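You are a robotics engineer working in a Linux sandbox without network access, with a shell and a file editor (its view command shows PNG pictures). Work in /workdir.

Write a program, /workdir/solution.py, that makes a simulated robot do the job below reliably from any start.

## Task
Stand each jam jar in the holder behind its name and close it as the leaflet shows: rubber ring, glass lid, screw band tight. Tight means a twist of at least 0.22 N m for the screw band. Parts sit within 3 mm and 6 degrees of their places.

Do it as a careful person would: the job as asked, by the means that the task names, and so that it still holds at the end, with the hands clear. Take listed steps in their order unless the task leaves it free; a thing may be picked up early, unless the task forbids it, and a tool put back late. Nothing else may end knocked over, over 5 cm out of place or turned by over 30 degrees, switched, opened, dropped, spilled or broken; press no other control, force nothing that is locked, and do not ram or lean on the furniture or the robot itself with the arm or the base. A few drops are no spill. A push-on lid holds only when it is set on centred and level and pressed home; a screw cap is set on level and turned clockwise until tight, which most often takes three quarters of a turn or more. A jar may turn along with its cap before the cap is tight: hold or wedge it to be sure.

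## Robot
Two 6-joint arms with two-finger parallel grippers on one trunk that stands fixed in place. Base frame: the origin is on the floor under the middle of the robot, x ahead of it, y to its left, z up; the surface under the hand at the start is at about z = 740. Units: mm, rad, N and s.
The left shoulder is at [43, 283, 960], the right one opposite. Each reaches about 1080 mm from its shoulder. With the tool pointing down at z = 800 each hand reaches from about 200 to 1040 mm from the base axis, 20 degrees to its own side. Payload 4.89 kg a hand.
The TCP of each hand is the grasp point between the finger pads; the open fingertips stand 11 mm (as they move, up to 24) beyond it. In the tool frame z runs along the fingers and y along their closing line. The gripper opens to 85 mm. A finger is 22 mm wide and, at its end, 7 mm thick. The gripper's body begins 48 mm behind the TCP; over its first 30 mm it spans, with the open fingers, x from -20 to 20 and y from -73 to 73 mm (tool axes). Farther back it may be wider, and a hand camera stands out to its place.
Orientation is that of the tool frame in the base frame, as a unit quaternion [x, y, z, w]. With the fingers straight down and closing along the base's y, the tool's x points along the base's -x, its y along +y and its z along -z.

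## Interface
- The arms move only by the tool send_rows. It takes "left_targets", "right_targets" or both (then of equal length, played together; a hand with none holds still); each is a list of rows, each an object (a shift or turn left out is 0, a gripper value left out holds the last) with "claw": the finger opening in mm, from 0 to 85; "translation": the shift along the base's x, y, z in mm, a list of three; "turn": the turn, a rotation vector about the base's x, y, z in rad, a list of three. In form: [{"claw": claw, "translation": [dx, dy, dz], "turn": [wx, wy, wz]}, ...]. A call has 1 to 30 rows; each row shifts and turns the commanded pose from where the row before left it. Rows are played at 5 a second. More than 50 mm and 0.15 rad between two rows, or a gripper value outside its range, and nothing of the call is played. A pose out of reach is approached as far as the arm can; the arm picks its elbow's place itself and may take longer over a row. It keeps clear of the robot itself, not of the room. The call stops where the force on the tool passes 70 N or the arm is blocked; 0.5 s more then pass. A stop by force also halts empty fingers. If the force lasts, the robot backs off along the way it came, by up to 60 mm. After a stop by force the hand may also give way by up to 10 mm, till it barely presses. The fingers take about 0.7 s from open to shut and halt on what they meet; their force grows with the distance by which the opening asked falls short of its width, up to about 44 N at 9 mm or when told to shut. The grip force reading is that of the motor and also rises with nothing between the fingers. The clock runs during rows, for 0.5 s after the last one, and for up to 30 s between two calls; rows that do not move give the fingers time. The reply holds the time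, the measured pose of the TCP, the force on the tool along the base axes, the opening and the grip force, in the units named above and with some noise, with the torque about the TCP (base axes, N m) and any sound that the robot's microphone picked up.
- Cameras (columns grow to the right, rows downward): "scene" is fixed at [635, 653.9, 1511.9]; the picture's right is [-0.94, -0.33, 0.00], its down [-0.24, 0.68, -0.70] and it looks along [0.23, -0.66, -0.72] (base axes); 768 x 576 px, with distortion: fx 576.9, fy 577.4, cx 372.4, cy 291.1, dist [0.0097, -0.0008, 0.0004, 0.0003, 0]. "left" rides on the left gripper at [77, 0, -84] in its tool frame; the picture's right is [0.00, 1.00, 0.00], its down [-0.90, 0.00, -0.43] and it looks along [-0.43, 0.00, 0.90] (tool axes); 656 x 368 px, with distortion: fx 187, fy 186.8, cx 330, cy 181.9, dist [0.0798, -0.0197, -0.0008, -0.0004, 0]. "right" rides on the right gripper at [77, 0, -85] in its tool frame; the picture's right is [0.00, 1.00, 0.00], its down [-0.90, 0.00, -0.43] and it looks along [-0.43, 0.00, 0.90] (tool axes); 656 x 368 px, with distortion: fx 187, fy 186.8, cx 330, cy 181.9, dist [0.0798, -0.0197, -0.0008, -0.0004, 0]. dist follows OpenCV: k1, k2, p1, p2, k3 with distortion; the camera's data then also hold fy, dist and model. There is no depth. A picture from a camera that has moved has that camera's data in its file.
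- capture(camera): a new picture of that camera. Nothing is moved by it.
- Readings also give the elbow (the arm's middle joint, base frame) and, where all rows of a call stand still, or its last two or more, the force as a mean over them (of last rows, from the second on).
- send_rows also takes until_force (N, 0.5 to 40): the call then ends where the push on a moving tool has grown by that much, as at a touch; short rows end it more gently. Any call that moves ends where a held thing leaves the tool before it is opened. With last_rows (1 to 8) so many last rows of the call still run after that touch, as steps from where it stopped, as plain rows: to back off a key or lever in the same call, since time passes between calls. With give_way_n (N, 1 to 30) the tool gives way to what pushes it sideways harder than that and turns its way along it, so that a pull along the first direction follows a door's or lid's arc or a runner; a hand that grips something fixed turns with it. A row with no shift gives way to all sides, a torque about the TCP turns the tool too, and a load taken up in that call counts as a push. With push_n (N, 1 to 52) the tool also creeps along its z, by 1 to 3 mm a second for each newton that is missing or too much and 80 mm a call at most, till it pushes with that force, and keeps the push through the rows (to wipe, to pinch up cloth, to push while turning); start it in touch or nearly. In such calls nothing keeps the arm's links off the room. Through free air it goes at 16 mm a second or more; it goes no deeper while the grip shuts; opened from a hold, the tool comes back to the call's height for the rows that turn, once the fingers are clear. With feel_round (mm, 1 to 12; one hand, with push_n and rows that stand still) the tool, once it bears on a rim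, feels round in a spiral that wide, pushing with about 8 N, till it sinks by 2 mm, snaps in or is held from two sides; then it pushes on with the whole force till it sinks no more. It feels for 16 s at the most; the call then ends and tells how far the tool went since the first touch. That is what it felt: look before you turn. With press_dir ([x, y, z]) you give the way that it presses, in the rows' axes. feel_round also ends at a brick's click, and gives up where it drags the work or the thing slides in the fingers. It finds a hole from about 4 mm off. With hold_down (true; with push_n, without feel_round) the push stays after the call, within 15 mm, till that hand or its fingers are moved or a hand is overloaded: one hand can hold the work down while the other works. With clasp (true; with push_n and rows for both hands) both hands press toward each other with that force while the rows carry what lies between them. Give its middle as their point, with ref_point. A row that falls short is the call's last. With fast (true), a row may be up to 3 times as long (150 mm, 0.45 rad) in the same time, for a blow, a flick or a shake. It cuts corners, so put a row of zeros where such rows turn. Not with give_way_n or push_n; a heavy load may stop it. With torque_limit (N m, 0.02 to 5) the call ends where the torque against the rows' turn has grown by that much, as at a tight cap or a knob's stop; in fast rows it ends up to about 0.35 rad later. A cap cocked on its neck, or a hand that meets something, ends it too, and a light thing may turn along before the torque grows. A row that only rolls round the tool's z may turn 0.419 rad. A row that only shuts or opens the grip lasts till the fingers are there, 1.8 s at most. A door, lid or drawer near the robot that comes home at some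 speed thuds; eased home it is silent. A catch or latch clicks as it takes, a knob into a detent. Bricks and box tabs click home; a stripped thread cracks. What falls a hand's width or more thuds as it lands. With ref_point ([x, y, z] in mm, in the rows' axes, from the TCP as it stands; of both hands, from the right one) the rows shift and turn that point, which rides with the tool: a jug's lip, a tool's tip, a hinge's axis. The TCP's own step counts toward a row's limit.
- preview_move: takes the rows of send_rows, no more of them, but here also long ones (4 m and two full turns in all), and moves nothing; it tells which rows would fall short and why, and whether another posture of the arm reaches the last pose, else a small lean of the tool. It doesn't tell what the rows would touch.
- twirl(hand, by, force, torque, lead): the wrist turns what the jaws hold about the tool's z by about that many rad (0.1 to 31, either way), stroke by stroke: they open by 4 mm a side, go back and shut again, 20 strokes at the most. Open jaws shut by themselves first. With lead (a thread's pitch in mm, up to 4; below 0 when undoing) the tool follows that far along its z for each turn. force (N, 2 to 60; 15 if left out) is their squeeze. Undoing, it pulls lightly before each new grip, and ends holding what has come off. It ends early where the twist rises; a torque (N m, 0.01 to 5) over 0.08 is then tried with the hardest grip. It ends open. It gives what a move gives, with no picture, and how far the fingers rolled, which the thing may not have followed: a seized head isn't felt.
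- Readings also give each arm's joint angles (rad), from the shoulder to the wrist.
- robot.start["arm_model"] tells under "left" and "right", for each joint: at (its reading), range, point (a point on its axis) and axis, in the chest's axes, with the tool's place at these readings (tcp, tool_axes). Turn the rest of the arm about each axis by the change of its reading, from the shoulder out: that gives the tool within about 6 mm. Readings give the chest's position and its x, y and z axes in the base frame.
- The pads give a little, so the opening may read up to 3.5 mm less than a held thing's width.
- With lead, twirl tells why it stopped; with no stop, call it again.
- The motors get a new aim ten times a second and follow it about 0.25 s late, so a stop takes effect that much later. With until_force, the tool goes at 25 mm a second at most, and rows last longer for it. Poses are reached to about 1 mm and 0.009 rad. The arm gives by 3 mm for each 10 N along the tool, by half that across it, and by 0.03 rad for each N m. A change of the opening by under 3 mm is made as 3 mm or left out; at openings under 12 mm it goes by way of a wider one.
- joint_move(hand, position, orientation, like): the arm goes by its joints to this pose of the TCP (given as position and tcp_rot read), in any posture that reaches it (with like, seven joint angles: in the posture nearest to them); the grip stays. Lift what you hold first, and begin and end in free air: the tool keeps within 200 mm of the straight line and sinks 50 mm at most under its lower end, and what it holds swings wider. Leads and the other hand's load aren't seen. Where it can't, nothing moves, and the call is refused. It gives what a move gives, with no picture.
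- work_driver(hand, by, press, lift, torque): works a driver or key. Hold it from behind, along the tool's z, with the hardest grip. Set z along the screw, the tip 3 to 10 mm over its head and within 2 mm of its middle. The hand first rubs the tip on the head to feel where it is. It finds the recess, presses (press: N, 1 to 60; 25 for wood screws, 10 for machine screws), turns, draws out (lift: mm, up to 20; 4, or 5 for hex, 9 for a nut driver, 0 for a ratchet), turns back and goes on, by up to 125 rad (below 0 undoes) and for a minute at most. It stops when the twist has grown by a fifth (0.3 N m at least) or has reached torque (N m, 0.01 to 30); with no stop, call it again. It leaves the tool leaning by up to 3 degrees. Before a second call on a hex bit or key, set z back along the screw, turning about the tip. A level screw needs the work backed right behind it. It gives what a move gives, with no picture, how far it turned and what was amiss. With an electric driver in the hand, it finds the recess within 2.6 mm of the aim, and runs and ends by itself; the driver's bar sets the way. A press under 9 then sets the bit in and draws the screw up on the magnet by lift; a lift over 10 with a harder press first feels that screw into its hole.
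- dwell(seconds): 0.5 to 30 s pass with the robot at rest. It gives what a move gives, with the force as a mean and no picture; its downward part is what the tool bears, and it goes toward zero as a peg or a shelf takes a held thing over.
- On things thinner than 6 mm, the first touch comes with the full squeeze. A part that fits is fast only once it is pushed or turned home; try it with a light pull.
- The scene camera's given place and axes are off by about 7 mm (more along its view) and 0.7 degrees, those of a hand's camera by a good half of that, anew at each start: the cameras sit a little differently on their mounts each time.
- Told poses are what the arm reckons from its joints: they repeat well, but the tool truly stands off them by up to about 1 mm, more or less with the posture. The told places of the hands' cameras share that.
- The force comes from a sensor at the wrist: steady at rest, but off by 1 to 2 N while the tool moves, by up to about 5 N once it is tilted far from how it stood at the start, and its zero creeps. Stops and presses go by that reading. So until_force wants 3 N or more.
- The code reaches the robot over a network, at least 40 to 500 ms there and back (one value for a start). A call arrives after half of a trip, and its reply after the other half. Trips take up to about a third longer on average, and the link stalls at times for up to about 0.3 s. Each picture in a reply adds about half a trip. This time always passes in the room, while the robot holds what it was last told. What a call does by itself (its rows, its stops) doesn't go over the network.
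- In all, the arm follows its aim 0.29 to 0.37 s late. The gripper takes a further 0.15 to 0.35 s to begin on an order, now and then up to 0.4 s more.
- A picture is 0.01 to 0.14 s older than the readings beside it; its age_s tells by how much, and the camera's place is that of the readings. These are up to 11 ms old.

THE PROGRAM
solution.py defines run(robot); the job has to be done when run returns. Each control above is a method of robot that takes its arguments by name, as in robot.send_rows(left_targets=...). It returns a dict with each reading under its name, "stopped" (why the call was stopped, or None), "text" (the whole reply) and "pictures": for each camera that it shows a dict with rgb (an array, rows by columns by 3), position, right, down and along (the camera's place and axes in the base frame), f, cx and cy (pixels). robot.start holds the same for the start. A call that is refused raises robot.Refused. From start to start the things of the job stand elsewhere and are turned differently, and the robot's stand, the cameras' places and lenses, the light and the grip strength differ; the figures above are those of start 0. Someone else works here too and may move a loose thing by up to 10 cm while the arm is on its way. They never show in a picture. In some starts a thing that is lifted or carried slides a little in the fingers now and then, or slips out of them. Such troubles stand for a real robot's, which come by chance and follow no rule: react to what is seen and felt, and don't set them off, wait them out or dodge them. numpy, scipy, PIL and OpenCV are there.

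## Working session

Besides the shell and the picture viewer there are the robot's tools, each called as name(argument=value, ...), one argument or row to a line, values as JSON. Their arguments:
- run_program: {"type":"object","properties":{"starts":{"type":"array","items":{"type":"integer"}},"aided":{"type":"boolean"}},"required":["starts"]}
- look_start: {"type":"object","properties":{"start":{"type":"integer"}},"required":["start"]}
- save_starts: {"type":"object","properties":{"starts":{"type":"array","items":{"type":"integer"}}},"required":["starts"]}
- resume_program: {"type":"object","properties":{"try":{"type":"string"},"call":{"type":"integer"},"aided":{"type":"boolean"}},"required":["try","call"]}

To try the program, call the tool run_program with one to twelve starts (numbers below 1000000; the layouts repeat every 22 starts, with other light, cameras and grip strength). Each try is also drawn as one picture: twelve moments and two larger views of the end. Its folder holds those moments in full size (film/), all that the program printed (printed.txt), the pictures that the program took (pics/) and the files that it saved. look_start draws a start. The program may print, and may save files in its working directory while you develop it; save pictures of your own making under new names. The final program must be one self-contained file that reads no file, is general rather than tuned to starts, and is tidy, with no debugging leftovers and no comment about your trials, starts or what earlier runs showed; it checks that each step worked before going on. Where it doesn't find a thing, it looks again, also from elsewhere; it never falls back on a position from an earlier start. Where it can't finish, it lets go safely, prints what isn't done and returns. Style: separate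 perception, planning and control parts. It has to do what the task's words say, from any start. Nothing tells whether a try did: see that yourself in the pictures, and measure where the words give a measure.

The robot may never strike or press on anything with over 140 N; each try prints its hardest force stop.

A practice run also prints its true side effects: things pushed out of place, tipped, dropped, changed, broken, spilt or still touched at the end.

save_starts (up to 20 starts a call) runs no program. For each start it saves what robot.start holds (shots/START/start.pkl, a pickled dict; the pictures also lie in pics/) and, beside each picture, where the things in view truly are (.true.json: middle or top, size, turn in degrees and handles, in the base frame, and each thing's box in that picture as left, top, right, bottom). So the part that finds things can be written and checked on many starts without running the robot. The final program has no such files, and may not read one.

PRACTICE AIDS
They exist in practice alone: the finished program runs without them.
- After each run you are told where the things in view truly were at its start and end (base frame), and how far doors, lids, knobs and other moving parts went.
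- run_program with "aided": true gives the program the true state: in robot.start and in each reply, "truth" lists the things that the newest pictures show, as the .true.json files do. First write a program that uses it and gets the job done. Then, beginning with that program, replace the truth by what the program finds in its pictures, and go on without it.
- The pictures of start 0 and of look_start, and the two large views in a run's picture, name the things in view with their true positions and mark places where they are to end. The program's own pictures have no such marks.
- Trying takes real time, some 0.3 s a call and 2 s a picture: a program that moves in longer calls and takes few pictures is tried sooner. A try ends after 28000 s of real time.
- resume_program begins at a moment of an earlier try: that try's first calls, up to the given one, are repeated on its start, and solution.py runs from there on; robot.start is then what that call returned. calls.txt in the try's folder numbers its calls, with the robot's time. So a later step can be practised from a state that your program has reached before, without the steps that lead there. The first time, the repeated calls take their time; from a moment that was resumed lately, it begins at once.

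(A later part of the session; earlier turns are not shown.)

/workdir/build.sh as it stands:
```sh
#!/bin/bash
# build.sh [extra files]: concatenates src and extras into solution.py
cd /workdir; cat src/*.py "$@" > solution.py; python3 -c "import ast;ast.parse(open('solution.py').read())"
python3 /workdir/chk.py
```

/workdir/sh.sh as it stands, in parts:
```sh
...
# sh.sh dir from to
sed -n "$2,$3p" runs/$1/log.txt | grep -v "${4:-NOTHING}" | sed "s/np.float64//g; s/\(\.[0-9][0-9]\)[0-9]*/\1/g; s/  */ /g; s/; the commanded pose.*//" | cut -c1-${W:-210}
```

run_program(
  starts=[202,327,370,330,358,341,322,377,336,349,339,310],
  aided=true,
)

```text
start 202: the program ran to its end; ended at 1195 s after 655 calls; force stops 0; side effects: none; picture: runs/043_start202/film.png
truly, at the start (base frame, mm): marble jar holder middle [899.0, -5.0, 755.0], turned -79.0 degrees; strawberry jam jar middle [939.0, 226.0, 783.0], turned -168.0 degrees; apricot jam jar middle [927.0, 159.0, 783.0], turned -94.0 degrees; plum jam jar middle [943.0, 399.0, 783.0], turned -94.0 degrees; gooseberry jam jar middle [938.0, 319.0, 783.0], turned -94.0 degrees; rubber ring middle [861.0, 404.0, 762.0], turned -94.0 degrees; rubber ring middle [856.0, 325.0, 762.0], turned -94.0 degrees; rubber ring middle [850.0, 245.0, 762.0], turned -94.0 degrees; rubber ring middle [845.0, 165.0, 762.0], turned -94.0 degrees; glass lid middle [832.0, -175.0, 753.0], turned -83.0 degrees; glass lid middle [841.0, -254.0, 753.0], turned -83.0 degrees; glass lid middle [850.0, -333.0, 753.0], turned -83.0 degrees; glass lid middle [859.0, -413.0, 753.0], turned -83.0 degrees; screw band middle [913.0, -165.0, 762.0], turned -173.0 degrees; screw band middle [922.0, -245.0, 762.0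], turned -173.0 degrees; screw band middle [932.0, -324.0, 762.0], turned -173.0 degrees
truly, at the end (base frame, mm): marble jar holder middle [890.0, 16.0, 755.0], turned -78.0 degrees; strawberry jam jar middle [929.0, 67.0, 783.0], turned -78.0 degrees; apricot jam jar middle [947.0, -15.0, 783.0], turned -78.0 degrees; plum jam jar middle [852.0, 49.0, 783.0], turned -76.0 degrees; gooseberry jam jar middle [868.0, -31.0, 783.0], turned -78.0 degrees; glass lid middle [929.0, 67.0, 817.0], turned -72.0 degrees; glass lid middle [947.0, -15.0, 817.0], turned -69.0 degrees; glass lid middle [869.0, -31.0, 817.0], turned -71.0 degrees; glass lid middle [852.0, 49.0, 817.0], turned -70.0 degrees; screw band middle [929.0, 67.0, 815.0], turned 118.0 degrees; screw band middle [868.0, -31.0, 815.0], turned 116.0 degrees; screw band middle [852.0, 49.0, 815.0], turned 99.0 degrees; screw band middle [947.0, -15.0, 815.0], turned 115.0 degrees; jam lid board middle [893.0, -288.0, 746.0], turned -83.0 degrees; jam jar board middle [901.0, 281.0, 751.0], turned -94.0 degrees
Setback: a screw band cannot be taken where it was seen.
All four jars stand closed in their pockets.

start 327: the program ran to its end; ended at 1263 s after 652 calls; force stops 0; side effects: none; picture: runs/043_start327/film.png
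truly, at the start (base frame, mm): marble jar holder middle [890.0, -90.0, 755.0], turned -94.0 degrees; strawberry jam jar middle [937.0, 143.0, 783.0], turned -91.0 degrees; apricot jam jar middle [935.0, 63.0, 783.0], turned -91.0 degrees; plum jam jar middle [941.0, 302.0, 783.0], turned -91.0 degrees; gooseberry jam jar middle [939.0, 222.0, 783.0], turned -91.0 degrees; rubber ring middle [859.0, 304.0, 762.0], turned -91.0 degrees; rubber ring middle [857.0, 225.0, 762.0], turned -91.0 degrees; rubber ring middle [855.0, 145.0, 762.0], turned -91.0 degrees; rubber ring middle [853.0, 65.0, 762.0], turned -91.0 degrees; glass lid middle [840.0, -254.0, 753.0], turned -86.0 degrees; glass lid middle [845.0, -334.0, 753.0], turned -86.0 degrees; glass lid middle [851.0, -414.0, 753.0], turned -86.0 degrees; glass lid middle [856.0, -494.0, 753.0], turned -86.0 degrees; screw band middle [922.0, -249.0, 762.0], turned -176.0 degrees; screw band middle [927.0, -329.0, 762.0], turned -176.0 degrees; screw band middle [933.0, -408.0, 762.0], turned -176.0 degrees
truly, at the end (base frame, mm): marble jar holder middle [877.0, -89.0, 755.0], turned -94.0 degrees; strawberry jam jar middle [929.0, -51.0, 783.0], turned -93.0 degrees; apricot jam jar middle [923.0, -134.0, 783.0], turned -93.0 degrees; plum jam jar middle [849.0, -46.0, 783.0], turned -93.0 degrees; gooseberry jam jar middle [843.0, -128.0, 783.0], turned -94.0 degrees; glass lid middle [849.0, -46.0, 817.0], turned -90.0 degrees; glass lid middle [844.0, -128.0, 817.0], turned -86.0 degrees; glass lid middle [930.0, -51.0, 817.0], turned -88.0 degrees; glass lid middle [923.0, -134.0, 817.0], turned -91.0 degrees; screw band middle [929.0, -51.0, 815.0], turned 112.0 degrees; screw band middle [843.0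, -128.0, 815.0], turned 112.0 degrees; screw band middle [849.0, -46.0, 815.0], turned 113.0 degrees; screw band middle [923.0, -134.0, 815.0], turned -137.0 degrees; jam lid board middle [896.0, -370.0, 746.0], turned -86.0 degrees
Setback: a jar cannot be taken where it was seen.
All four jars stand closed in their pockets.

start 370: the program ran to its end; ended at 1134 s after 670 calls; force stops 0; side effects: none; picture: runs/043_start370/film.png
truly, at the start (base frame, mm): marble jar holder middle [941.0, -20.0, 755.0], turned -86.0 degrees; strawberry jam jar middle [917.0, 239.0, 783.0], turned -85.0 degrees; apricot jam jar middle [925.0, 159.0, 783.0], turned -85.0 degrees; plum jam jar middle [888.0, 406.0, 783.0], turned -30.0 degrees; gooseberry jam jar middle [910.0, 318.0, 783.0], turned -85.0 degrees; rubber ring middle [821.0, 390.0, 762.0], turned -85.0 degrees; rubber ring middle [828.0, 310.0, 762.0], turned -85.0 degrees; rubber ring middle [836.0, 231.0, 762.0], turned -85.0 degrees; rubber ring middle [843.0, 151.0, 762.0], turned -85.0 degrees; glass lid middle [857.0, -165.0, 753.0], turned -90.0 degrees; glass lid middle [857.0, -245.0, 753.0], turned -90.0 degrees; glass lid middle [857.0, -325.0, 753.0], turned -90.0 degrees; glass lid middle [857.0, -405.0, 753.0], turned -90.0 degrees; screw band middle [939.0, -165.0, 762.0], turned 180.0 degrees; screw band middle [939.0, -245.0, 762.0], turned 180.0 degrees; screw band middle [939.0, -325.0, 762.0], turned 180.0 degrees
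truly, at the end (base frame, mm): marble jar holder middle [937.0, -12.0, 755.0], turned -85.0 degrees; strawberry jam jar middle [983.0, 33.0, 783.0], turned -84.0 degrees; apricot jam jar middle [989.0, -49.0, 783.0], turned -85.0 degrees; plum jam jar middle [903.0, 26.0, 783.0], turned 97.0 degrees; gooseberry jam jar middle [910.0, -55.0, 783.0], turned -84.0 degrees; glass lid middle [983.0, 34.0, 817.0], turned -84.0 degrees; glass lid middle [989.0, -48.0, 817.0], turned -85.0 degrees; glass lid middle [903.0, 26.0, 817.0], turned -82.0 degrees; glass lid middle [909.0, -56.0, 817.0], turned -84.0 degrees; screw band middle [989.0, -49.0, 815.0], turned 109.0 degrees; screw band middle [910.0, -55.0, 815.0], turned 110.0 degrees; screw band middle [903.0, 26.0, 815.0], turned 111.0 degrees; screw band middle [983.0, 33.0, 815.0], turned 110.0 degrees; jam jar board middle [880.0, 275.0, 751.0], turned -85.0 degrees; jam lid board middle [905.0, -285.0, 746.0], turned -90.0 degrees
All four jars stand closed in their pockets.

start 330: the program ran to its end; ended at 1251 s after 630 calls; force stops 0; side effects: none; picture: runs/043_start330/film.png
truly, at the start (base frame, mm): marble jar holder middle [877.0, -1.0, 755.0], turned -86.0 degrees; strawberry jam jar middle [947.0, 236.0, 783.0], turned -86.0 degrees; apricot jam jar middle [950.0, 137.0, 783.0], turned -19.0 degrees; plum jam jar middle [936.0, 396.0, 783.0], turned -86.0 degrees; gooseberry jam jar middle [942.0, 316.0, 783.0], turned -86.0 degrees; rubber ring middle [854.0, 390.0, 762.0], turned -86.0 degrees; rubber ring middle [860.0, 310.0, 762.0], turned -86.0 degrees; rubber ring middle [866.0, 231.0, 762.0], turned -86.0 degrees; rubber ring middle [871.0, 151.0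, 762.0], turned -86.0 degrees; glass lid middle [849.0, -148.0, 753.0], turned -93.0 degrees; glass lid middle [845.0, -228.0, 753.0], turned -93.0 degrees; glass lid middle [841.0, -308.0, 753.0], turned -93.0 degrees; glass lid middle [838.0, -388.0, 753.0], turned -93.0 degrees; screw band middle [930.0, -152.0, 762.0], turned 177.0 degrees; screw band middle [927.0, -232.0, 762.0], turned 177.0 degrees; screw band middle [923.0, -312.0, 762.0], turned 177.0 degrees
truly, at the end (base frame, mm): marble jar holder middle [876.0, 2.0, 755.0], turned -86.0 degrees; strawberry jam jar middle [922.0, 47.0, 783.0], turned -84.0 degrees; apricot jam jar middle [928.0, -36.0, 783.0], turned 95.0 degrees; plum jam jar middle [843.0, 41.0, 783.0], turned -84.0 degrees; gooseberry jam jar middle [849.0, -41.0, 783.0], turned -84.0 degrees; glass lid middle [923.0, 47.0, 817.0], turned -88.0 degrees; glass lid middle [928.0, -36.0, 817.0], turned -88.0 degrees; glass lid middle [843.0, 41.0, 817.0], turned -82.0 degrees; glass lid middle [849.0, -41.0, 817.0], turned -88.0 degrees; screw band middle [928.0, -36.0, 815.0], turned 102.0 degrees; screw band middle [849.0, -41.0, 815.0], turned 103.0 degrees; screw band middle [843.0, 41.0, 815.0], turned 104.0 degrees; screw band middle [922.0, 47.0, 815.0], turned 104.0 degrees; jam lid board middle [891.0, -270.0, 746.0], turned -93.0 degrees; jam jar board middle [911.0, 274.0, 751.0], turned -86.0 degrees
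All four jars stand closed in their pockets.

start 358: the program ran to its end; ended at 1079 s after 643 calls; force stops 0; side effects: none; picture: runs/043_start358/film.png
truly, at the start (base frame, mm): marble jar holder middle [910.0, -7.0, 755.0], turned -100.0 degrees; strawberry jam jar middle [907.0, 243.0, 783.0], turned -89.0 degrees; apricot jam jar middle [909.0, 163.0, 783.0], turned -89.0 degrees; plum jam jar middle [904.0, 403.0, 783.0], turned -89.0 degrees; gooseberry jam jar middle [906.0, 323.0, 783.0], turned -89.0 degrees; rubber ring middle [822.0, 402.0, 762.0], turned -89.0 degrees; rubber ring middle [824.0, 322.0, 762.0], turned -89.0 degrees; rubber ring middle [825.0, 242.0, 762.0], turned -89.0 degrees; rubber ring middle [827.0, 162.0, 762.0], turned -89.0 degrees; glass lid middle [810.0, -179.0, 753.0], turned -81.0 degrees; glass lid middle [823.0, -258.0, 753.0], turned -81.0 degrees; glass lid middle [836.0, -337.0, 753.0], turned -81.0 degrees; glass lid middle [850.0, -416.0, 753.0], turned -81.0 degrees; screw band middle [891.0, -166.0, 762.0], turned -171.0 degrees; screw band middle [904.0, -245.0, 762.0], turned -171.0 degrees; screw band middle [917.0, -324.0, 762.0], turned -171.0 degrees
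truly, at the end (base frame, mm): marble jar holder middle [904.0, -5.0, 755.0], turned -100.0 degrees; strawberry jam jar middle [959.0, 26.0, 783.0], turned -100.0 degrees; apricot jam jar middle [945.0, -54.0, 783.0], turned -101.0 degrees; plum jam jar middle [881.0, 40.0, 783.0], turned -100.0 degrees; gooseberry jam jar middle [866.0, -40.0, 783.0], turned -101.0 degrees; glass lid middle [959.0, 27.0, 817.0], turned -92.0 degrees; glass lid middle [946.0, -54.0, 817.0], turned -89.0 degrees; glass lid middle [867.0, -40.0, 817.0], turned -85.0 degrees; glass lid middle [880.0, 40.0, 817.0], turned -92.0 degrees; screw band middle [945.0, -54.0, 815.0], turned 117.0 degrees; screw band middle [866.0, -40.0, 815.0], turned 117.0 degrees; screw band middle [881.0, 40.0, 815.0], turned 115.0 degrees; screw band middle [959.0, 26.0, 815.0], turned 116.0 degrees; jam jar board middle [873.0, 283.0, 751.0], turned -89.0 degrees; jam lid board middle [877.0, -290.0, 746.0], turned -81.0 degrees
All four jars stand closed in their pockets.

start 341: the program ran to its end; ended at 1189 s after 657 calls; force stops 0; side effects: none; picture: runs/043_start341/film.png
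truly, at the start (base frame, mm): marble jar holder middle [902.0, -6.0, 755.0], turned -88.0 degrees; strawberry jam jar middle [903.0, 239.0, 783.0], turned -96.0 degrees; apricot jam jar middle [895.0, 159.0, 783.0], turned -96.0 degrees; plum jam jar middle [938.0, 387.0, 783.0], turned -110.0 degrees; gooseberry jam jar middle [912.0, 319.0, 783.0], turned -96.0 degrees; rubber ring middle [839.0, 407.0, 762.0], turned -96.0 degrees; rubber ring middle [830.0, 327.0, 762.0], turned -96.0 degrees; rubber ring middle [822.0, 248.0, 762.0], turned -96.0 degrees; rubber ring middle [813.0, 168.0, 762.0], turned -96.0 degrees; glass lid middle [857.0, -165.0, 753.0], turned -90.0 degrees; glass lid middle [857.0, -245.0, 753.0], turned -90.0 degrees; glass lid middle [857.0, -325.0, 753.0], turned -90.0 degrees; glass lid middle [857.0, -405.0, 753.0], turned -90.0 degrees; screw band middle [939.0, -165.0, 762.0], turned 180.0 degrees; screw band middle [939.0, -245.0, 762.0], turned 180.0 degrees; screw band middle [939.0, -325.0, 762.0], turned 180.0 degrees
truly, at the end (base frame, mm): marble jar holder middle [895.0, 0.0, 755.0], turned -87.0 degrees; strawberry jam jar middle [942.0, 43.0, 783.0], turned -86.0 degrees; apricot jam jar middle [946.0, -39.0, 783.0], turned -87.0 degrees; plum jam jar middle [862.0, 39.0, 783.0], turned -85.0 degrees; gooseberry jam jar middle [866.0, -43.0, 783.0], turned -86.0 degrees; glass lid middle [943.0, 44.0, 817.0], turned -86.0 degrees; glass lid middle [947.0, -39.0, 817.0], turned -85.0 degrees; glass lid middle [862.0, 39.0, 817.0], turned -86.0 degrees; glass lid middle [866.0, -43.0, 817.0], turned -84.0 degrees; screw band middle [942.0, 43.0, 815.0], turned 107.0 degrees; screw band middle [862.0, 39.0, 815.0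], turned 107.0 degrees; screw band middle [866.0, -43.0, 815.0], turned 111.0 degrees; screw band middle [946.0, -39.0, 815.0], turned -148.0 degrees; jam jar board middle [874.0, 282.0, 751.0], turned -96.0 degrees; jam lid board middle [905.0, -285.0, 746.0], turned -90.0 degrees
All four jars stand closed in their pockets.

start 322: the program ran to its end; ended at 1287 s after 686 calls; force stops 0; side effects: none; picture: runs/043_start322/film.png
truly, at the start (base frame, mm): marble jar holder middle [929.0, 7.0, 755.0], turned -93.0 degrees; strawberry jam jar middle [903.0, 224.0, 783.0], turned -5.0 degrees; apricot jam jar middle [917.0, 144.0, 783.0], turned 157.0 degrees; plum jam jar middle [893.0, 419.0, 783.0], turned -122.0 degrees; gooseberry jam jar middle [912.0, 322.0, 783.0], turned -84.0 degrees; rubber ring middle [822.0, 393.0, 762.0], turned -84.0 degrees; rubber ring middle [830.0, 313.0, 762.0], turned -84.0 degrees; rubber ring middle [839.0, 234.0, 762.0], turned -84.0 degrees; rubber ring middle [848.0, 154.0, 762.0], turned -84.0 degrees; glass lid middle [821.0, -177.0, 753.0], turned -80.0 degrees; glass lid middle [835.0, -256.0, 753.0], turned -80.0 degrees; glass lid middle [848.0, -335.0, 753.0], turned -80.0 degrees; glass lid middle [861.0, -414.0, 753.0], turned -80.0 degrees; screw band middle [902.0, -164.0, 762.0], turned -170.0 degrees; screw band middle [915.0, -242.0, 762.0], turned -170.0 degrees; screw band middle [929.0, -321.0, 762.0], turned -170.0 degrees
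truly, at the end (base frame, mm): marble jar holder middle [919.0, 3.0, 755.0], turned -94.0 degrees; strawberry jam jar middle [971.0, 40.0, 783.0], turned 88.0 degrees; apricot jam jar middle [965.0, -42.0, 783.0], turned -94.0 degrees; plum jam jar middle [891.0, 45.0, 783.0], turned -92.0 degrees; gooseberry jam jar middle [886.0, -36.0, 783.0], turned -95.0 degrees; glass lid middle [971.0, 39.0, 817.0], turned -83.0 degrees; glass lid middle [965.0, -42.0, 817.0], turned -87.0 degrees; glass lid middle [886.0, -36.0, 817.0], turned -86.0 degrees; glass lid middle [891.0, 45.0, 817.0], turned -82.0 degrees; screw band middle [965.0, -42.0, 815.0], turned 121.0 degrees; screw band middle [891.0, 45.0, 815.0], turned 122.0 degrees; screw band middle [886.0, -36.0, 815.0], turned 114.0 degrees; screw band middle [971.0, 40.0, 815.0], turned 122.0 degrees; jam jar board middle [882.0, 279.0, 751.0], turned -84.0 degrees; jam lid board middle [889.0, -288.0, 746.0], turned -80.0 degrees
Setback: the right hand did not arrive (stopped in row 9 (right hand): the held thing left the tool; the commanded pose is now the measured one).
All four jars stand closed in their pockets.

start 377: the program ran to its end; ended at 1205 s after 711 calls; force stops 0; side effects: none; picture: runs/043_start377/film.png
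truly, at the start (base frame, mm): marble jar holder middle [884.0, -13.0, 755.0], turned -84.0 degrees; strawberry jam jar middle [927.0, 214.0, 783.0], turned -90.0 degrees; apricot jam jar middle [928.0, 134.0, 783.0], turned -90.0 degrees; plum jam jar middle [926.0, 374.0, 783.0], turned -90.0 degrees; gooseberry jam jar middle [927.0, 294.0, 783.0], turned -90.0 degrees; rubber ring middle [844.0, 373.0, 762.0], turned -90.0 degrees; rubber ring middle [845.0, 293.0, 762.0], turned -90.0 degrees; rubber ring middle [845.0, 213.0, 762.0], turned -90.0 degrees; rubber ring middle [846.0, 133.0, 762.0], turned -90.0 degrees; glass lid middle [857.0, -165.0, 753.0], turned -90.0 degrees; glass lid middle [857.0, -245.0, 753.0], turned -90.0 degrees; glass lid middle [857.0, -325.0, 753.0], turned -90.0 degrees; glass lid middle [857.0, -405.0, 753.0], turned -90.0 degrees; screw band middle [939.0, -165.0, 762.0], turned 180.0 degrees; screw band middle [939.0, -245.0, 762.0], turned 180.0 degrees; screw band middle [939.0, -325.0, 762.0], turned 180.0 degrees
truly, at the end (base frame, mm): marble jar holder middle [884.0, -9.0, 755.0], turned -83.0 degrees; strawberry jam jar middle [928.0, 38.0, 783.0], turned -83.0 degrees; apricot jam jar middle [938.0, -44.0, 783.0], turned -84.0 degrees; plum jam jar middle [849.0, 28.0, 783.0], turned -84.0 degrees; gooseberry jam jar middle [858.0, -54.0, 783.0], turned -82.0 degrees; glass lid middle [928.0, 37.0, 817.0], turned -84.0 degrees; glass lid middle [938.0, -43.0, 817.0], turned -85.0 degrees; glass lid middle [858.0, -54.0, 817.0], turned -83.0 degrees; screw band middle [938.0, -44.0, 815.0], turned 108.0 degrees; screw band middle [849.0, 28.0, 815.0], turned 110.0 degrees; screw band middle [858.0, -54.0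, 815.0], turned 112.0 degrees; screw band middle [928.0, 38.0, 815.0], turned 109.0 degrees; jam jar board middle [893.0, 254.0, 751.0], turned -90.0 degrees; jam lid board middle [905.0, -285.0, 746.0], turned -90.0 degrees
Setback: a rubber ring slipped out of the fingers.
Setback: a screw band cannot be taken where it was seen.
All four jars stand closed in their pockets.

start 336: the program ran to its end; ended at 1246 s after 640 calls; force stops 0; side effects: none; picture: runs/043_start336/film.png
truly, at the start (base frame, mm): marble jar holder middle [910.0, -7.0, 755.0], turned -100.0 degrees; strawberry jam jar middle [907.0, 243.0, 783.0], turned -89.0 degrees; apricot jam jar middle [909.0, 163.0, 783.0], turned -89.0 degrees; plum jam jar middle [904.0, 403.0, 783.0], turned -89.0 degrees; gooseberry jam jar middle [906.0, 323.0, 783.0], turned -89.0 degrees; rubber ring middle [822.0, 402.0, 762.0], turned -89.0 degrees; rubber ring middle [824.0, 322.0, 762.0], turned -89.0 degrees; rubber ring middle [825.0, 242.0, 762.0], turned -89.0 degrees; rubber ring middle [827.0, 162.0, 762.0], turned -89.0 degrees; glass lid middle [810.0, -179.0, 753.0], turned -81.0 degrees; glass lid middle [823.0, -258.0, 753.0], turned -81.0 degrees; glass lid middle [836.0, -337.0, 753.0], turned -81.0 degrees; glass lid middle [850.0, -416.0, 753.0], turned -81.0 degrees; screw band middle [891.0, -166.0, 762.0], turned -171.0 degrees; screw band middle [904.0, -245.0, 762.0], turned -171.0 degrees; screw band middle [917.0, -324.0, 762.0], turned -171.0 degrees
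truly, at the end (base frame, mm): marble jar holder middle [907.0, -14.0, 755.0], turned -100.0 degrees; strawberry jam jar middle [962.0, 17.0, 783.0], turned -99.0 degrees; apricot jam jar middle [948.0, -64.0, 783.0], turned -100.0 degrees; plum jam jar middle [883.0, 31.0, 783.0], turned -100.0 degrees; gooseberry jam jar middle [869.0, -49.0, 783.0], turned -99.0 degrees; glass lid middle [962.0, 18.0, 817.0], turned -89.0 degrees; glass lid middle [947.0, -64.0, 817.0], turned -94.0 degrees; glass lid middle [869.0, -49.0, 817.0], turned -84.0 degrees; glass lid middle [883.0, 31.0, 817.0], turned -90.0 degrees; screw band middle [948.0, -64.0, 815.0], turned 118.0 degrees; screw band middle [869.0, -49.0, 815.0], turned 119.0 degrees; screw band middle [883.0, 31.0, 815.0], turned 119.0 degrees; screw band middle [962.0, 17.0, 815.0], turned 119.0 degrees; jam jar board middle [873.0, 283.0, 751.0], turned -89.0 degrees; jam lid board middle [877.0, -289.0, 746.0], turned -81.0 degrees
Setback: the left hand did not arrive (stopped in row 5 (left hand): the held thing left the tool; the commanded pose is now the measured one).
All four jars stand closed in their pockets.

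start 349: the program ran to its end; ended at 1161 s after 658 calls; force stops 0; side effects: none; picture: runs/043_start349/film.png
truly, at the start (base frame, mm): marble jar holder middle [890.0, -90.0, 755.0], turned -94.0 degrees; strawberry jam jar middle [937.0, 143.0, 783.0], turned -91.0 degrees; apricot jam jar middle [935.0, 63.0, 783.0], turned -91.0 degrees; plum jam jar middle [941.0, 302.0, 783.0], turned -91.0 degrees; gooseberry jam jar middle [939.0, 222.0, 783.0], turned -91.0 degrees; rubber ring middle [859.0, 304.0, 762.0], turned -91.0 degrees; rubber ring middle [857.0, 225.0, 762.0], turned -91.0 degrees; rubber ring middle [855.0, 145.0, 762.0], turned -91.0 degrees; rubber ring middle [853.0, 65.0, 762.0], turned -91.0 degrees; glass lid middle [840.0, -254.0, 753.0], turned -86.0 degrees; glass lid middle [845.0, -334.0, 753.0], turned -86.0 degrees; glass lid middle [851.0, -414.0, 753.0], turned -86.0 degrees; glass lid middle [856.0, -494.0, 753.0], turned -86.0 degrees; screw band middle [922.0, -249.0, 762.0], turned -176.0 degrees; screw band middle [927.0, -329.0, 762.0], turned -176.0 degrees; screw band middle [933.0, -408.0, 762.0], turned -176.0 degrees
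truly, at the end (base frame, mm): marble jar holder middle [883.0, -80.0, 755.0], turned -93.0 degrees; strawberry jam jar middle [935.0, -41.0, 783.0], turned -92.0 degrees; apricot jam jar middle [930.0, -123.0, 783.0], turned -93.0 degrees; plum jam jar middle [855.0, -37.0, 783.0], turned -92.0 degrees; gooseberry jam jar middle [851.0, -118.0, 783.0], turned -93.0 degrees; glass lid middle [854.0, -36.0, 817.0], turned -87.0 degrees; glass lid middle [851.0, -119.0, 817.0], turned -90.0 degrees; glass lid middle [931.0, -123.0, 817.0], turned -90.0 degrees; glass lid middle [935.0, -41.0, 817.0], turned -88.0 degrees; screw band middle [851.0, -118.0, 815.0], turned 110.0 degrees; screw band middle [855.0, -37.0, 815.0], turned 112.0 degrees; screw band middle [930.0, -123.0, 815.0], turned 113.0 degrees; screw band middle [935.0, -41.0, 815.0], turned -137.0 degrees; jam lid board middle [896.0, -371.0, 746.0], turned -86.0 degrees
Setback: the holder did not come to the work place.
All four jars stand closed in their pockets.

start 339: the program ran to its end; ended at 1269 s after 630 calls; force stops 0; side effects: none; picture: runs/043_start339/film.png
truly, at the start (base frame, mm): marble jar holder middle [914.0, 17.0, 755.0], turned -96.0 degrees; strawberry jam jar middle [939.0, 245.0, 783.0], turned -90.0 degrees; apricot jam jar middle [939.0, 165.0, 783.0], turned -90.0 degrees; plum jam jar middle [939.0, 405.0, 783.0], turned -90.0 degrees; gooseberry jam jar middle [939.0, 325.0, 783.0], turned -90.0 degrees; rubber ring middle [857.0, 405.0, 762.0], turned -90.0 degrees; rubber ring middle [857.0, 325.0, 762.0], turned -90.0 degrees; rubber ring middle [857.0, 245.0, 762.0], turned -90.0 degrees; rubber ring middle [857.0, 165.0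, 762.0], turned -90.0 degrees; glass lid middle [822.0, -157.0, 753.0], turned -89.0 degrees; glass lid middle [823.0, -237.0, 753.0], turned -89.0 degrees; glass lid middle [824.0, -317.0, 753.0], turned -89.0 degrees; glass lid middle [824.0, -397.0, 753.0], turned -89.0 degrees; screw band middle [904.0, -156.0, 762.0], turned -179.0 degrees; screw band middle [905.0, -236.0, 762.0], turned -179.0 degrees; screw band middle [906.0, -316.0, 762.0], turned -179.0 degrees
truly, at the end (base frame, mm): marble jar holder middle [902.0, 4.0, 755.0], turned -97.0 degrees; strawberry jam jar middle [957.0, 38.0, 783.0], turned -96.0 degrees; apricot jam jar middle [946.0, -44.0, 783.0], turned -97.0 degrees; plum jam jar middle [877.0, 48.0, 783.0], turned -96.0 degrees; gooseberry jam jar middle [867.0, -33.0, 783.0], turned -97.0 degrees; glass lid middle [946.0, -44.0, 817.0], turned -97.0 degrees; glass lid middle [877.0, 47.0, 817.0], turned -95.0 degrees; glass lid middle [867.0, -33.0, 817.0], turned -96.0 degrees; glass lid middle [957.0, 37.0, 817.0], turned -88.0 degrees; screw band middle [946.0, -44.0, 815.0], turned -91.0 degrees; screw band middle [867.0, -33.0, 815.0], turned 110.0 degrees; screw band middle [877.0, 48.0, 815.0], turned 107.0 degrees; screw band middle [957.0, 38.0, 815.0], turned 105.0 degrees; jam lid board middle [871.0, -276.0, 746.0], turned -89.0 degrees; jam jar board middle [905.0, 285.0, 751.0], turned -90.0 degrees
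All four jars stand closed in their pockets.

start 310: the program ran to its end; ended at 1265 s after 667 calls; force stops 0; side effects: none; picture: runs/043_start310/film.png
truly, at the start (base frame, mm): marble jar holder middle [924.0, 56.0, 755.0], turned -83.0 degrees; strawberry jam jar middle [937.0, 293.0, 783.0], turned -86.0 degrees; apricot jam jar middle [943.0, 214.0, 783.0], turned -86.0 degrees; plum jam jar middle [925.0, 453.0, 783.0], turned -86.0 degrees; gooseberry jam jar middle [931.0, 373.0, 783.0], turned -86.0 degrees; rubber ring middle [843.0, 447.0, 762.0], turned -86.0 degrees; rubber ring middle [849.0, 367.0, 762.0], turned -86.0 degrees; rubber ring middle [855.0, 287.0, 762.0], turned -86.0 degrees; rubber ring middle [861.0, 208.0, 762.0], turned -86.0 degrees; glass lid middle [822.0, -95.0, 753.0], turned -91.0 degrees; glass lid middle [820.0, -175.0, 753.0], turned -91.0 degrees; glass lid middle [819.0, -255.0, 753.0], turned -91.0 degrees; glass lid middle [818.0, -335.0, 753.0], turned -91.0 degrees; screw band middle [904.0, -96.0, 762.0], turned 179.0 degrees; screw band middle [902.0, -176.0, 762.0], turned 179.0 degrees; screw band middle [901.0, -256.0, 762.0], turned 179.0 degrees
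truly, at the end (base frame, mm): marble jar holder middle [913.0, 52.0, 755.0], turned -83.0 degrees; strawberry jam jar middle [957.0, 98.0, 783.0], turned -82.0 degrees; apricot jam jar middle [966.0, 16.0, 783.0], turned -83.0 degrees; plum jam jar middle [877.0, 89.0, 783.0], turned -84.0 degrees; gooseberry jam jar middle [887.0, 8.0, 783.0], turned -85.0 degrees; glass lid middle [958.0, 98.0, 817.0], turned -84.0 degrees; glass lid middle [967.0, 16.0, 817.0], turned -83.0 degrees; glass lid middle [878.0, 89.0, 817.0], turned -86.0 degrees; glass lid middle [888.0, 7.0, 817.0], turned -90.0 degrees; screw band middle [877.0, 89.0, 815.0], turned 106.0 degrees; screw band middle [966.0, 16.0, 815.0], turned 106.0 degrees; screw band middle [887.0, 8.0, 815.0], turned 105.0 degrees; screw band middle [957.0, 98.0, 815.0], turned 108.0 degrees; jam jar board middle [900.0, 331.0, 751.0], turned -86.0 degrees; jam lid board middle [868.0, -215.0, 746.0], turned -91.0 degrees
All four jars stand closed in their pockets.
```

```bash
cd /workdir
for s in 327 339; do echo == $s; grep -E "start_band|tighten" runs/043_start$s/log.txt | grep -E "screw<|sink<start|press<start" | sed "s/\(\.[0-9][0-9]\)[0-9]*/\1/g; s/  */ /g; s/; the commanded pose.*//" | cut -c1-190 | tail -42; done
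```

```text
== 327
#442 t769.0 r press<sink<start_band [669.4, -101.5, 845.1] [114.4, -0.1, -0.1] F [0.2, 0.0, 0.3] Mz 0.01 w 50.5 23.3 
#443 t771.2 r press<sink<start_band [669.6, -101.7, 838.5] [114.4, -0.2, -0.1] F [0.1, -0.6, 0.3] Mz 0.01 w 50.5 23.5 
#444 t773.3 r press<sink<start_band [669.3, -101.2, 835.3] [114.4, -0.1, -0.1] F [-1.0, -0.7, 4.1] Mz 0.0 w 50.0 23.6 
#445 t775.4 r press<sink<start_band [669.4, -101.2, 835.3] [114.4, -0.1, -0.1] F [-0.8, -0.2, 4.0] Mz -0.01 w 50.0 23.1 
#446 t782.3 r screw<start_band<add [669.3, -103.1, 833.5] [-114.4, 0.4, 0.2] F [1.8, 1.8, 4.4] Mz 0.06 w 50.0 23.0 
#455 t807.1 r screw<tighten<fill [669.4, -102.5, 831.1] [-114.7, -0.1, 0.4] F [1.0, 0.8, 3.3] Mz 0.04 w 50.0 20.4 
#460 t822.4 r screw<tighten<fill [669.3, -102.1, 831.8] [20.1, -0.1, -0.2] F [-1.0, -0.4, 1.4] Mz -0.25 w 49.5 19.0 stopped in row 15 (right hand): the torque grew by the amount asked
#465 t832.6 r screw<tighten<fill [669.1, -101.3, 832.3] [94.5, -0.2, 0.1] F [-0.9, 0.8, 0.6] Mz -0.03 w 49.2 19.9 stopped in row 4 (right hand): the torque grew by the amount asked
#491 t878.2 r press<sink<start_band [675.9, -19.7, 843.5] [114.7, -0.2, -0.0] F [0.7, 0.0, 0.6] Mz 0.02 w 50.5 19.2 
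#492 t880.3 r press<sink<start_band [676.0, -19.7, 837.6] [114.7, -0.2, -0.0] F [0.1, 0.5, 0.7] Mz 0.01 w 50.5 19.4 
#493 t882.4 r press<sink<start_band [676.0, -19.9, 835.8] [114.7, -0.2, 0.1] F [-0.1, -1.1, 4.3] Mz 0.02 w 50.5 19.0 
#494 t884.5 r press<sink<start_band [676.0, -19.7, 835.8] [114.7, -0.1, 0.1] F [0.2, -1.5, 2.8] Mz 0.02 w 50.5 19.4 
#495 t891.5 r screw<start_band<add [675.4, -20.4, 833.7] [-115.0, 0.1, 0.2] F [1.3, -1.9, 3.7] Mz 0.03 w 50.5 19.7 
#504 t916.0 r screw<tighten<fill [675.6, -20.0, 830.7] [-114.6, 0.4, 0.1] F [-1.1, -2.1, 4.6] Mz 0.04 w 50.0 20.2 
#511 t934.3 r screw<tighten<fill [674.6, -20.6, 831.7] [23.0, -0.0, 0.2] F [-0.7, -0.9, 0.6] Mz -0.33 w 50.5 19.7 stopped in row 14 (right hand): the torque grew by the amount asked
#517 t945.9 r screw<tighten<fill [675.3, -19.2, 831.3] [93.2, 0.0, -0.2] F [0.1, 0.2, 0.3] Mz -0.03 w 49.2 18.8 stopped in row 4 (right hand): the torque grew by the amount asked
#539 t986.8 r press<sink<start_band [749.9, -105.6, 845.2] [114.4, 0.1, 0.1] F [-0.6, -0.8, 0.8] Mz 0.0 w 50.5 19.5 
#540 t989.0 r press<sink<start_band [750.1, -106.1, 840.9] [114.2, 0.2, 0.0] F [-0.4, -1.2, 2.5] Mz 0.0 w 50.5 19.3 
#541 t991.1 r press<sink<start_band [750.1, -106.5, 840.0] [114.4, 0.1, -0.1] F [-0.2, -0.9, 3.2] Mz 0.02 w 50.5 18.8 
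#542 t993.2 r press<sink<start_band [749.9, -106.4, 837.5] [114.4, 0.1, -0.1] F [-0.1, -0.8, 0.4] Mz 0.01 w 50.5 19.7 
#543 t995.5 r press<sink<start_band [750.2, -106.4, 835.3] [114.4, 0.1, 0.1] F [-0.9, -2.2, 3.8] Mz 0.02 w 50.5 18.7 
#544 t997.6 r press<sink<start_band [750.2, -106.4, 835.3] [114.4, -0.0, 0.2] F [-0.7, -2.0, 3.3] Mz 0.03 w 50.5 18.2 
#545 t1004.5 r screw<start_band<add [749.6, -107.6, 833.3] [-114.5, 0.1, 0.3] F [1.3, 0.8, 3.4] Mz 0.03 w 50.5 20.1 
#555 t1030.6 r screw<tighten<fill [749.5, -107.5, 831.1] [-114.7, -0.3, -0.0] F [-1.4, -2.9, 5.5] Mz 0.05 w 50.0 20.5 
#560 t1046.0 r screw<tighten<fill [750.2, -107.1, 831.6] [22.5, 0.4, -0.2] F [1.1, 1.2, 0.8] Mz -0.22 w 50.0 21.5 stopped in row 14 (right hand): the torque grew by the amount asked
#565 t1056.2 r screw<tighten<fill [749.4, -107.6, 832.4] [106.7, 0.4, -0.2] F [0.0, -0.3, 0.4] Mz -0.23 w 50.5 22.8 stopped in row 3 (right hand): the torque grew by the amount asked
#589 t1099.6 r press<sink<start_band [756.9, -25.7, 844.1] [114.9, 0.1, 0.1] F [-0.2, 0.6, 0.7] Mz 0.0 w 50.5 19.2 
#590 t1101.8 r press<sink<start_band [756.6, -25.8, 841.1] [114.9, 0.1, 0.2] F [-1.1, 0.1, 4.3] Mz 0.01 w 50.5 19.2 
#591 t1103.9 r press<sink<start_band [756.5, -25.7, 838.4] [114.9, 0.1, 0.1] F [0.2, 0.5, 0.9] Mz 0.0 w 50.5 19.7 
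#592 t1106.0 r press<sink<start_band [756.2, -26.0, 835.6] [114.9, 0.1, -0.1] F [-1.4, -0.2, 4.4] Mz 0.0 w 50.5 19.0 
#593 t1108.1 r press<sink<start_band [756.1, -25.9, 835.6] [114.9, 0.1, -0.1] F [-1.3, -0.3, 4.2] Mz 0.0 w 50.5 20.0 
#594 t1115.0 r screw<start_band<add [756.0, -26.6, 833.7] [-114.4, -0.1, -0.2] F [-0.8, 1.1, 5.0] Mz 0.04 w 50.5 19.7 
#604 t1141.4 r screw<tighten<fill [755.3, -26.6, 830.6] [-114.5, 0.2, 0.4] F [0.2, 0.9, 3.6] Mz 0.05 w 50.0 20.3 
#611 t1159.1 r screw<tighten<fill [755.6, -25.8, 831.2] [23.1, -0.2, -0.0] F [0.2, 0.8, 0.3] Mz -0.32 w 50.5 20.4 stopped in row 14 (right hand): the torque grew by the amount asked
#616 t1169.1 r screw<tighten<fill [755.7, -26.4, 832.1] [93.4, -0.0, 0.2] F [1.0, 0.0, 0.5] Mz -0.03 w 49.2 23.1 stopped in row 4 (right hand): the torque grew by the amount asked
== 339
#420 t751.1 r press<sink<start_band [662.5, -41.0, 843.0] [114.7, 0.1, 0.4] F [0.5, -0.3, -0.1] Mz 0.03 w 49.9 41.5 
#421 t753.6 r press<sink<start_band [662.4, -41.5, 835.5] [114.6, 0.1, 0.1] F [-0.6, -1.4, 4.4] Mz 0.05 w 49.9 41.1 
#422 t755.8 r press<sink<start_band [662.5, -41.3, 835.6] [114.7, 0.3, 0.1] F [-0.4, -1.6, 4.5] Mz 0.04 w 49.9 41.4 
#423 t762.8 r screw<start_band<add [662.2, -42.2, 833.7] [-114.7, 0.0, 0.0] F [-0.1, -0.5, 2.7] Mz 0.05 w 49.9 41.0 
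#433 t790.1 r screw<tighten<fill [662.4, -41.6, 831.1] [-114.7, 0.0, 0.4] F [0.6, -0.5, 3.0] Mz 0.06 w 49.9 41.5 
#438 t806.0 r screw<tighten<fill [662.8, -41.7, 831.3] [22.4, -0.1, 0.1] F [0.7, -0.5, 0.3] Mz -0.38 w 49.9 35.3 stopped in row 14 (right hand): the torque grew by the amount asked
#445 t819.5 r screw<tighten<fill [661.9, -41.8, 832.2] [95.6, 0.1, -0.1] F [0.0, -0.2, -0.1] Mz -0.02 w 48.6 31.9 stopped in row 4 (right hand): the torque grew by the amount asked
#471 t867.4 r press<sink<start_band [669.8, 40.7, 843.8] [114.5, -0.1, 0.1] F [0.6, -0.3, -0.4] Mz 0.03 w 50.6 41.5 
#472 t869.6 r press<sink<start_band [670.1, 40.2, 835.6] [114.5, -0.2, -0.0] F [-0.3, -1.1, 1.3] Mz 0.01 w 50.6 41.6 
#473 t871.8 r press<sink<start_band [670.0, 40.2, 835.6] [114.5, -0.2, -0.0] F [0.1, -1.1, 2.2] Mz 0.0 w 50.6 41.3 
#474 t878.9 r screw<start_band<add [670.3, 39.7, 833.7] [-114.6, -0.1, -0.1] F [1.0, -0.2, 2.6] Mz 0.07 w 50.6 41.2 
#485 t906.8 r screw<tighten<fill [670.4, 39.6, 831.4] [-114.3, -0.0, -0.2] F [-0.8, -3.3, 2.3] Mz 0.04 w 49.9 35.4 
#490 t922.6 r screw<tighten<fill [671.3, 40.1, 832.0] [21.4, -0.2, -0.0] F [0.2, 0.0, -0.3] Mz -0.38 w 50.6 35.6 stopped in row 14 (right hand): the torque grew by the amount asked
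#496 t934.2 r screw<tighten<fill [670.1, 40.4, 832.6] [107.2, -0.1, -0.1] F [-0.3, 0.3, -1.1] Mz 0.0 w 50.6 37.5 stopped in row 3 (right hand): the torque grew by the amount asked
#517 t973.6 r press<sink<start_band [740.4, -49.0, 842.4] [114.6, 0.1, 0.1] F [-0.2, -0.5, -0.3] Mz 0.03 w 50.6 33.5 
#518 t975.8 r press<sink<start_band [741.0, -48.7, 836.5] [114.8, -0.2, -0.1] F [-0.9, -1.4, 5.3] Mz 0.07 w 50.6 34.6 
#519 t977.9 r press<sink<start_band [741.1, -49.1, 836.5] [114.6, -0.2, -0.1] F [-0.4, 0.3, 3.7] Mz 0.04 w 50.6 33.5 
#520 t984.9 r screw<start_band<add [740.6, -50.2, 835.4] [-114.4, -0.2, 0.4] F [2.5, 0.2, 2.2] Mz 0.06 w 50.6 33.6 
#529 t1010.4 r screw<tighten<fill [741.7, -50.0, 830.8] [-114.7, 0.2, -0.0] F [0.5, 1.7, 3.2] Mz 0.07 w 49.9 35.4 
#534 t1029.7 r screw<tighten<fill [741.7, -49.9, 829.8] [-114.4, -0.4, 0.2] F [-1.0, -0.3, 3.5] Mz 0.05 w 49.9 34.1 
#539 t1044.2 r screw<tighten<fill [741.7, -50.1, 829.9] [56.9, 0.1, -0.2] F [-1.6, -1.7, -0.1] Mz -0.43 w 49.9 33.0 stopped in row 10 (right hand): the torque grew by the amount asked
#544 t1054.3 r screw<tighten<fill [741.3, -49.9, 833.5] [106.8, -0.1, -0.2] F [0.2, 0.2, -0.4] Mz -0.16 w 48.6 41.6 stopped in row 3 (right hand): the torque grew by the amount asked
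#569 t1102.6 r press<sink<start_band [749.3, 33.1, 844.4] [114.7, -0.3, -0.2] F [0.0, 0.3, -1.0] Mz 0.04 w 50.6 41.0 
#570 t1104.9 r press<sink<start_band [749.3, 32.9, 836.2] [114.7, -0.5, -0.2] F [0.3, 0.1, 1.5] Mz 0.01 w 50.6 40.8 
#571 t1107.0 r press<sink<start_band [749.4, 32.9, 836.2] [114.8, -0.5, -0.2] F [0.5, -0.8, 3.4] Mz 0.01 w 50.6 41.3 
#572 t1114.1 r screw<start_band<add [749.5, 30.6, 834.0] [-114.7, -0.6, 0.1] F [0.8, -0.1, 1.9] Mz 0.06 w 50.6 41.3 
#582 t1140.9 r screw<tighten<fill [750.2, 31.1, 831.1] [-114.2, 0.1, -0.4] F [0.8, -0.6, 3.9] Mz 0.09 w 49.9 36.0 
#587 t1157.3 r screw<tighten<fill [750.4, 31.6, 831.6] [23.0, -0.0, 0.2] F [1.0, -0.2, -0.6] Mz -0.33 w 49.9 41.7 stopped in row 14 (right hand): the torque grew by the amount asked
#593 t1169.1 r screw<tighten<fill [750.3, 31.3, 832.0] [107.4, 0.3, -0.1] F [0.2, -0.5, -1.2] Mz -0.2 w 50.6 38.6 stopped in row 3 (right hand): the torque grew by the amount asked
```

```bash
cd /workdir; ./build.sh; cp solution.py solution_044.py; rm -rf src_044; cp -r src src_044; grep -nE "truth|pickle|open\(|log\(" solution.py | grep -v "np.log\|math.log" | head; awk 'length>112' solution.py | wc -l
```

```text
arity self.bench.tight.add(index) 1775
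arity inspected.add(level) 1830
attr part.sum 283
0
```

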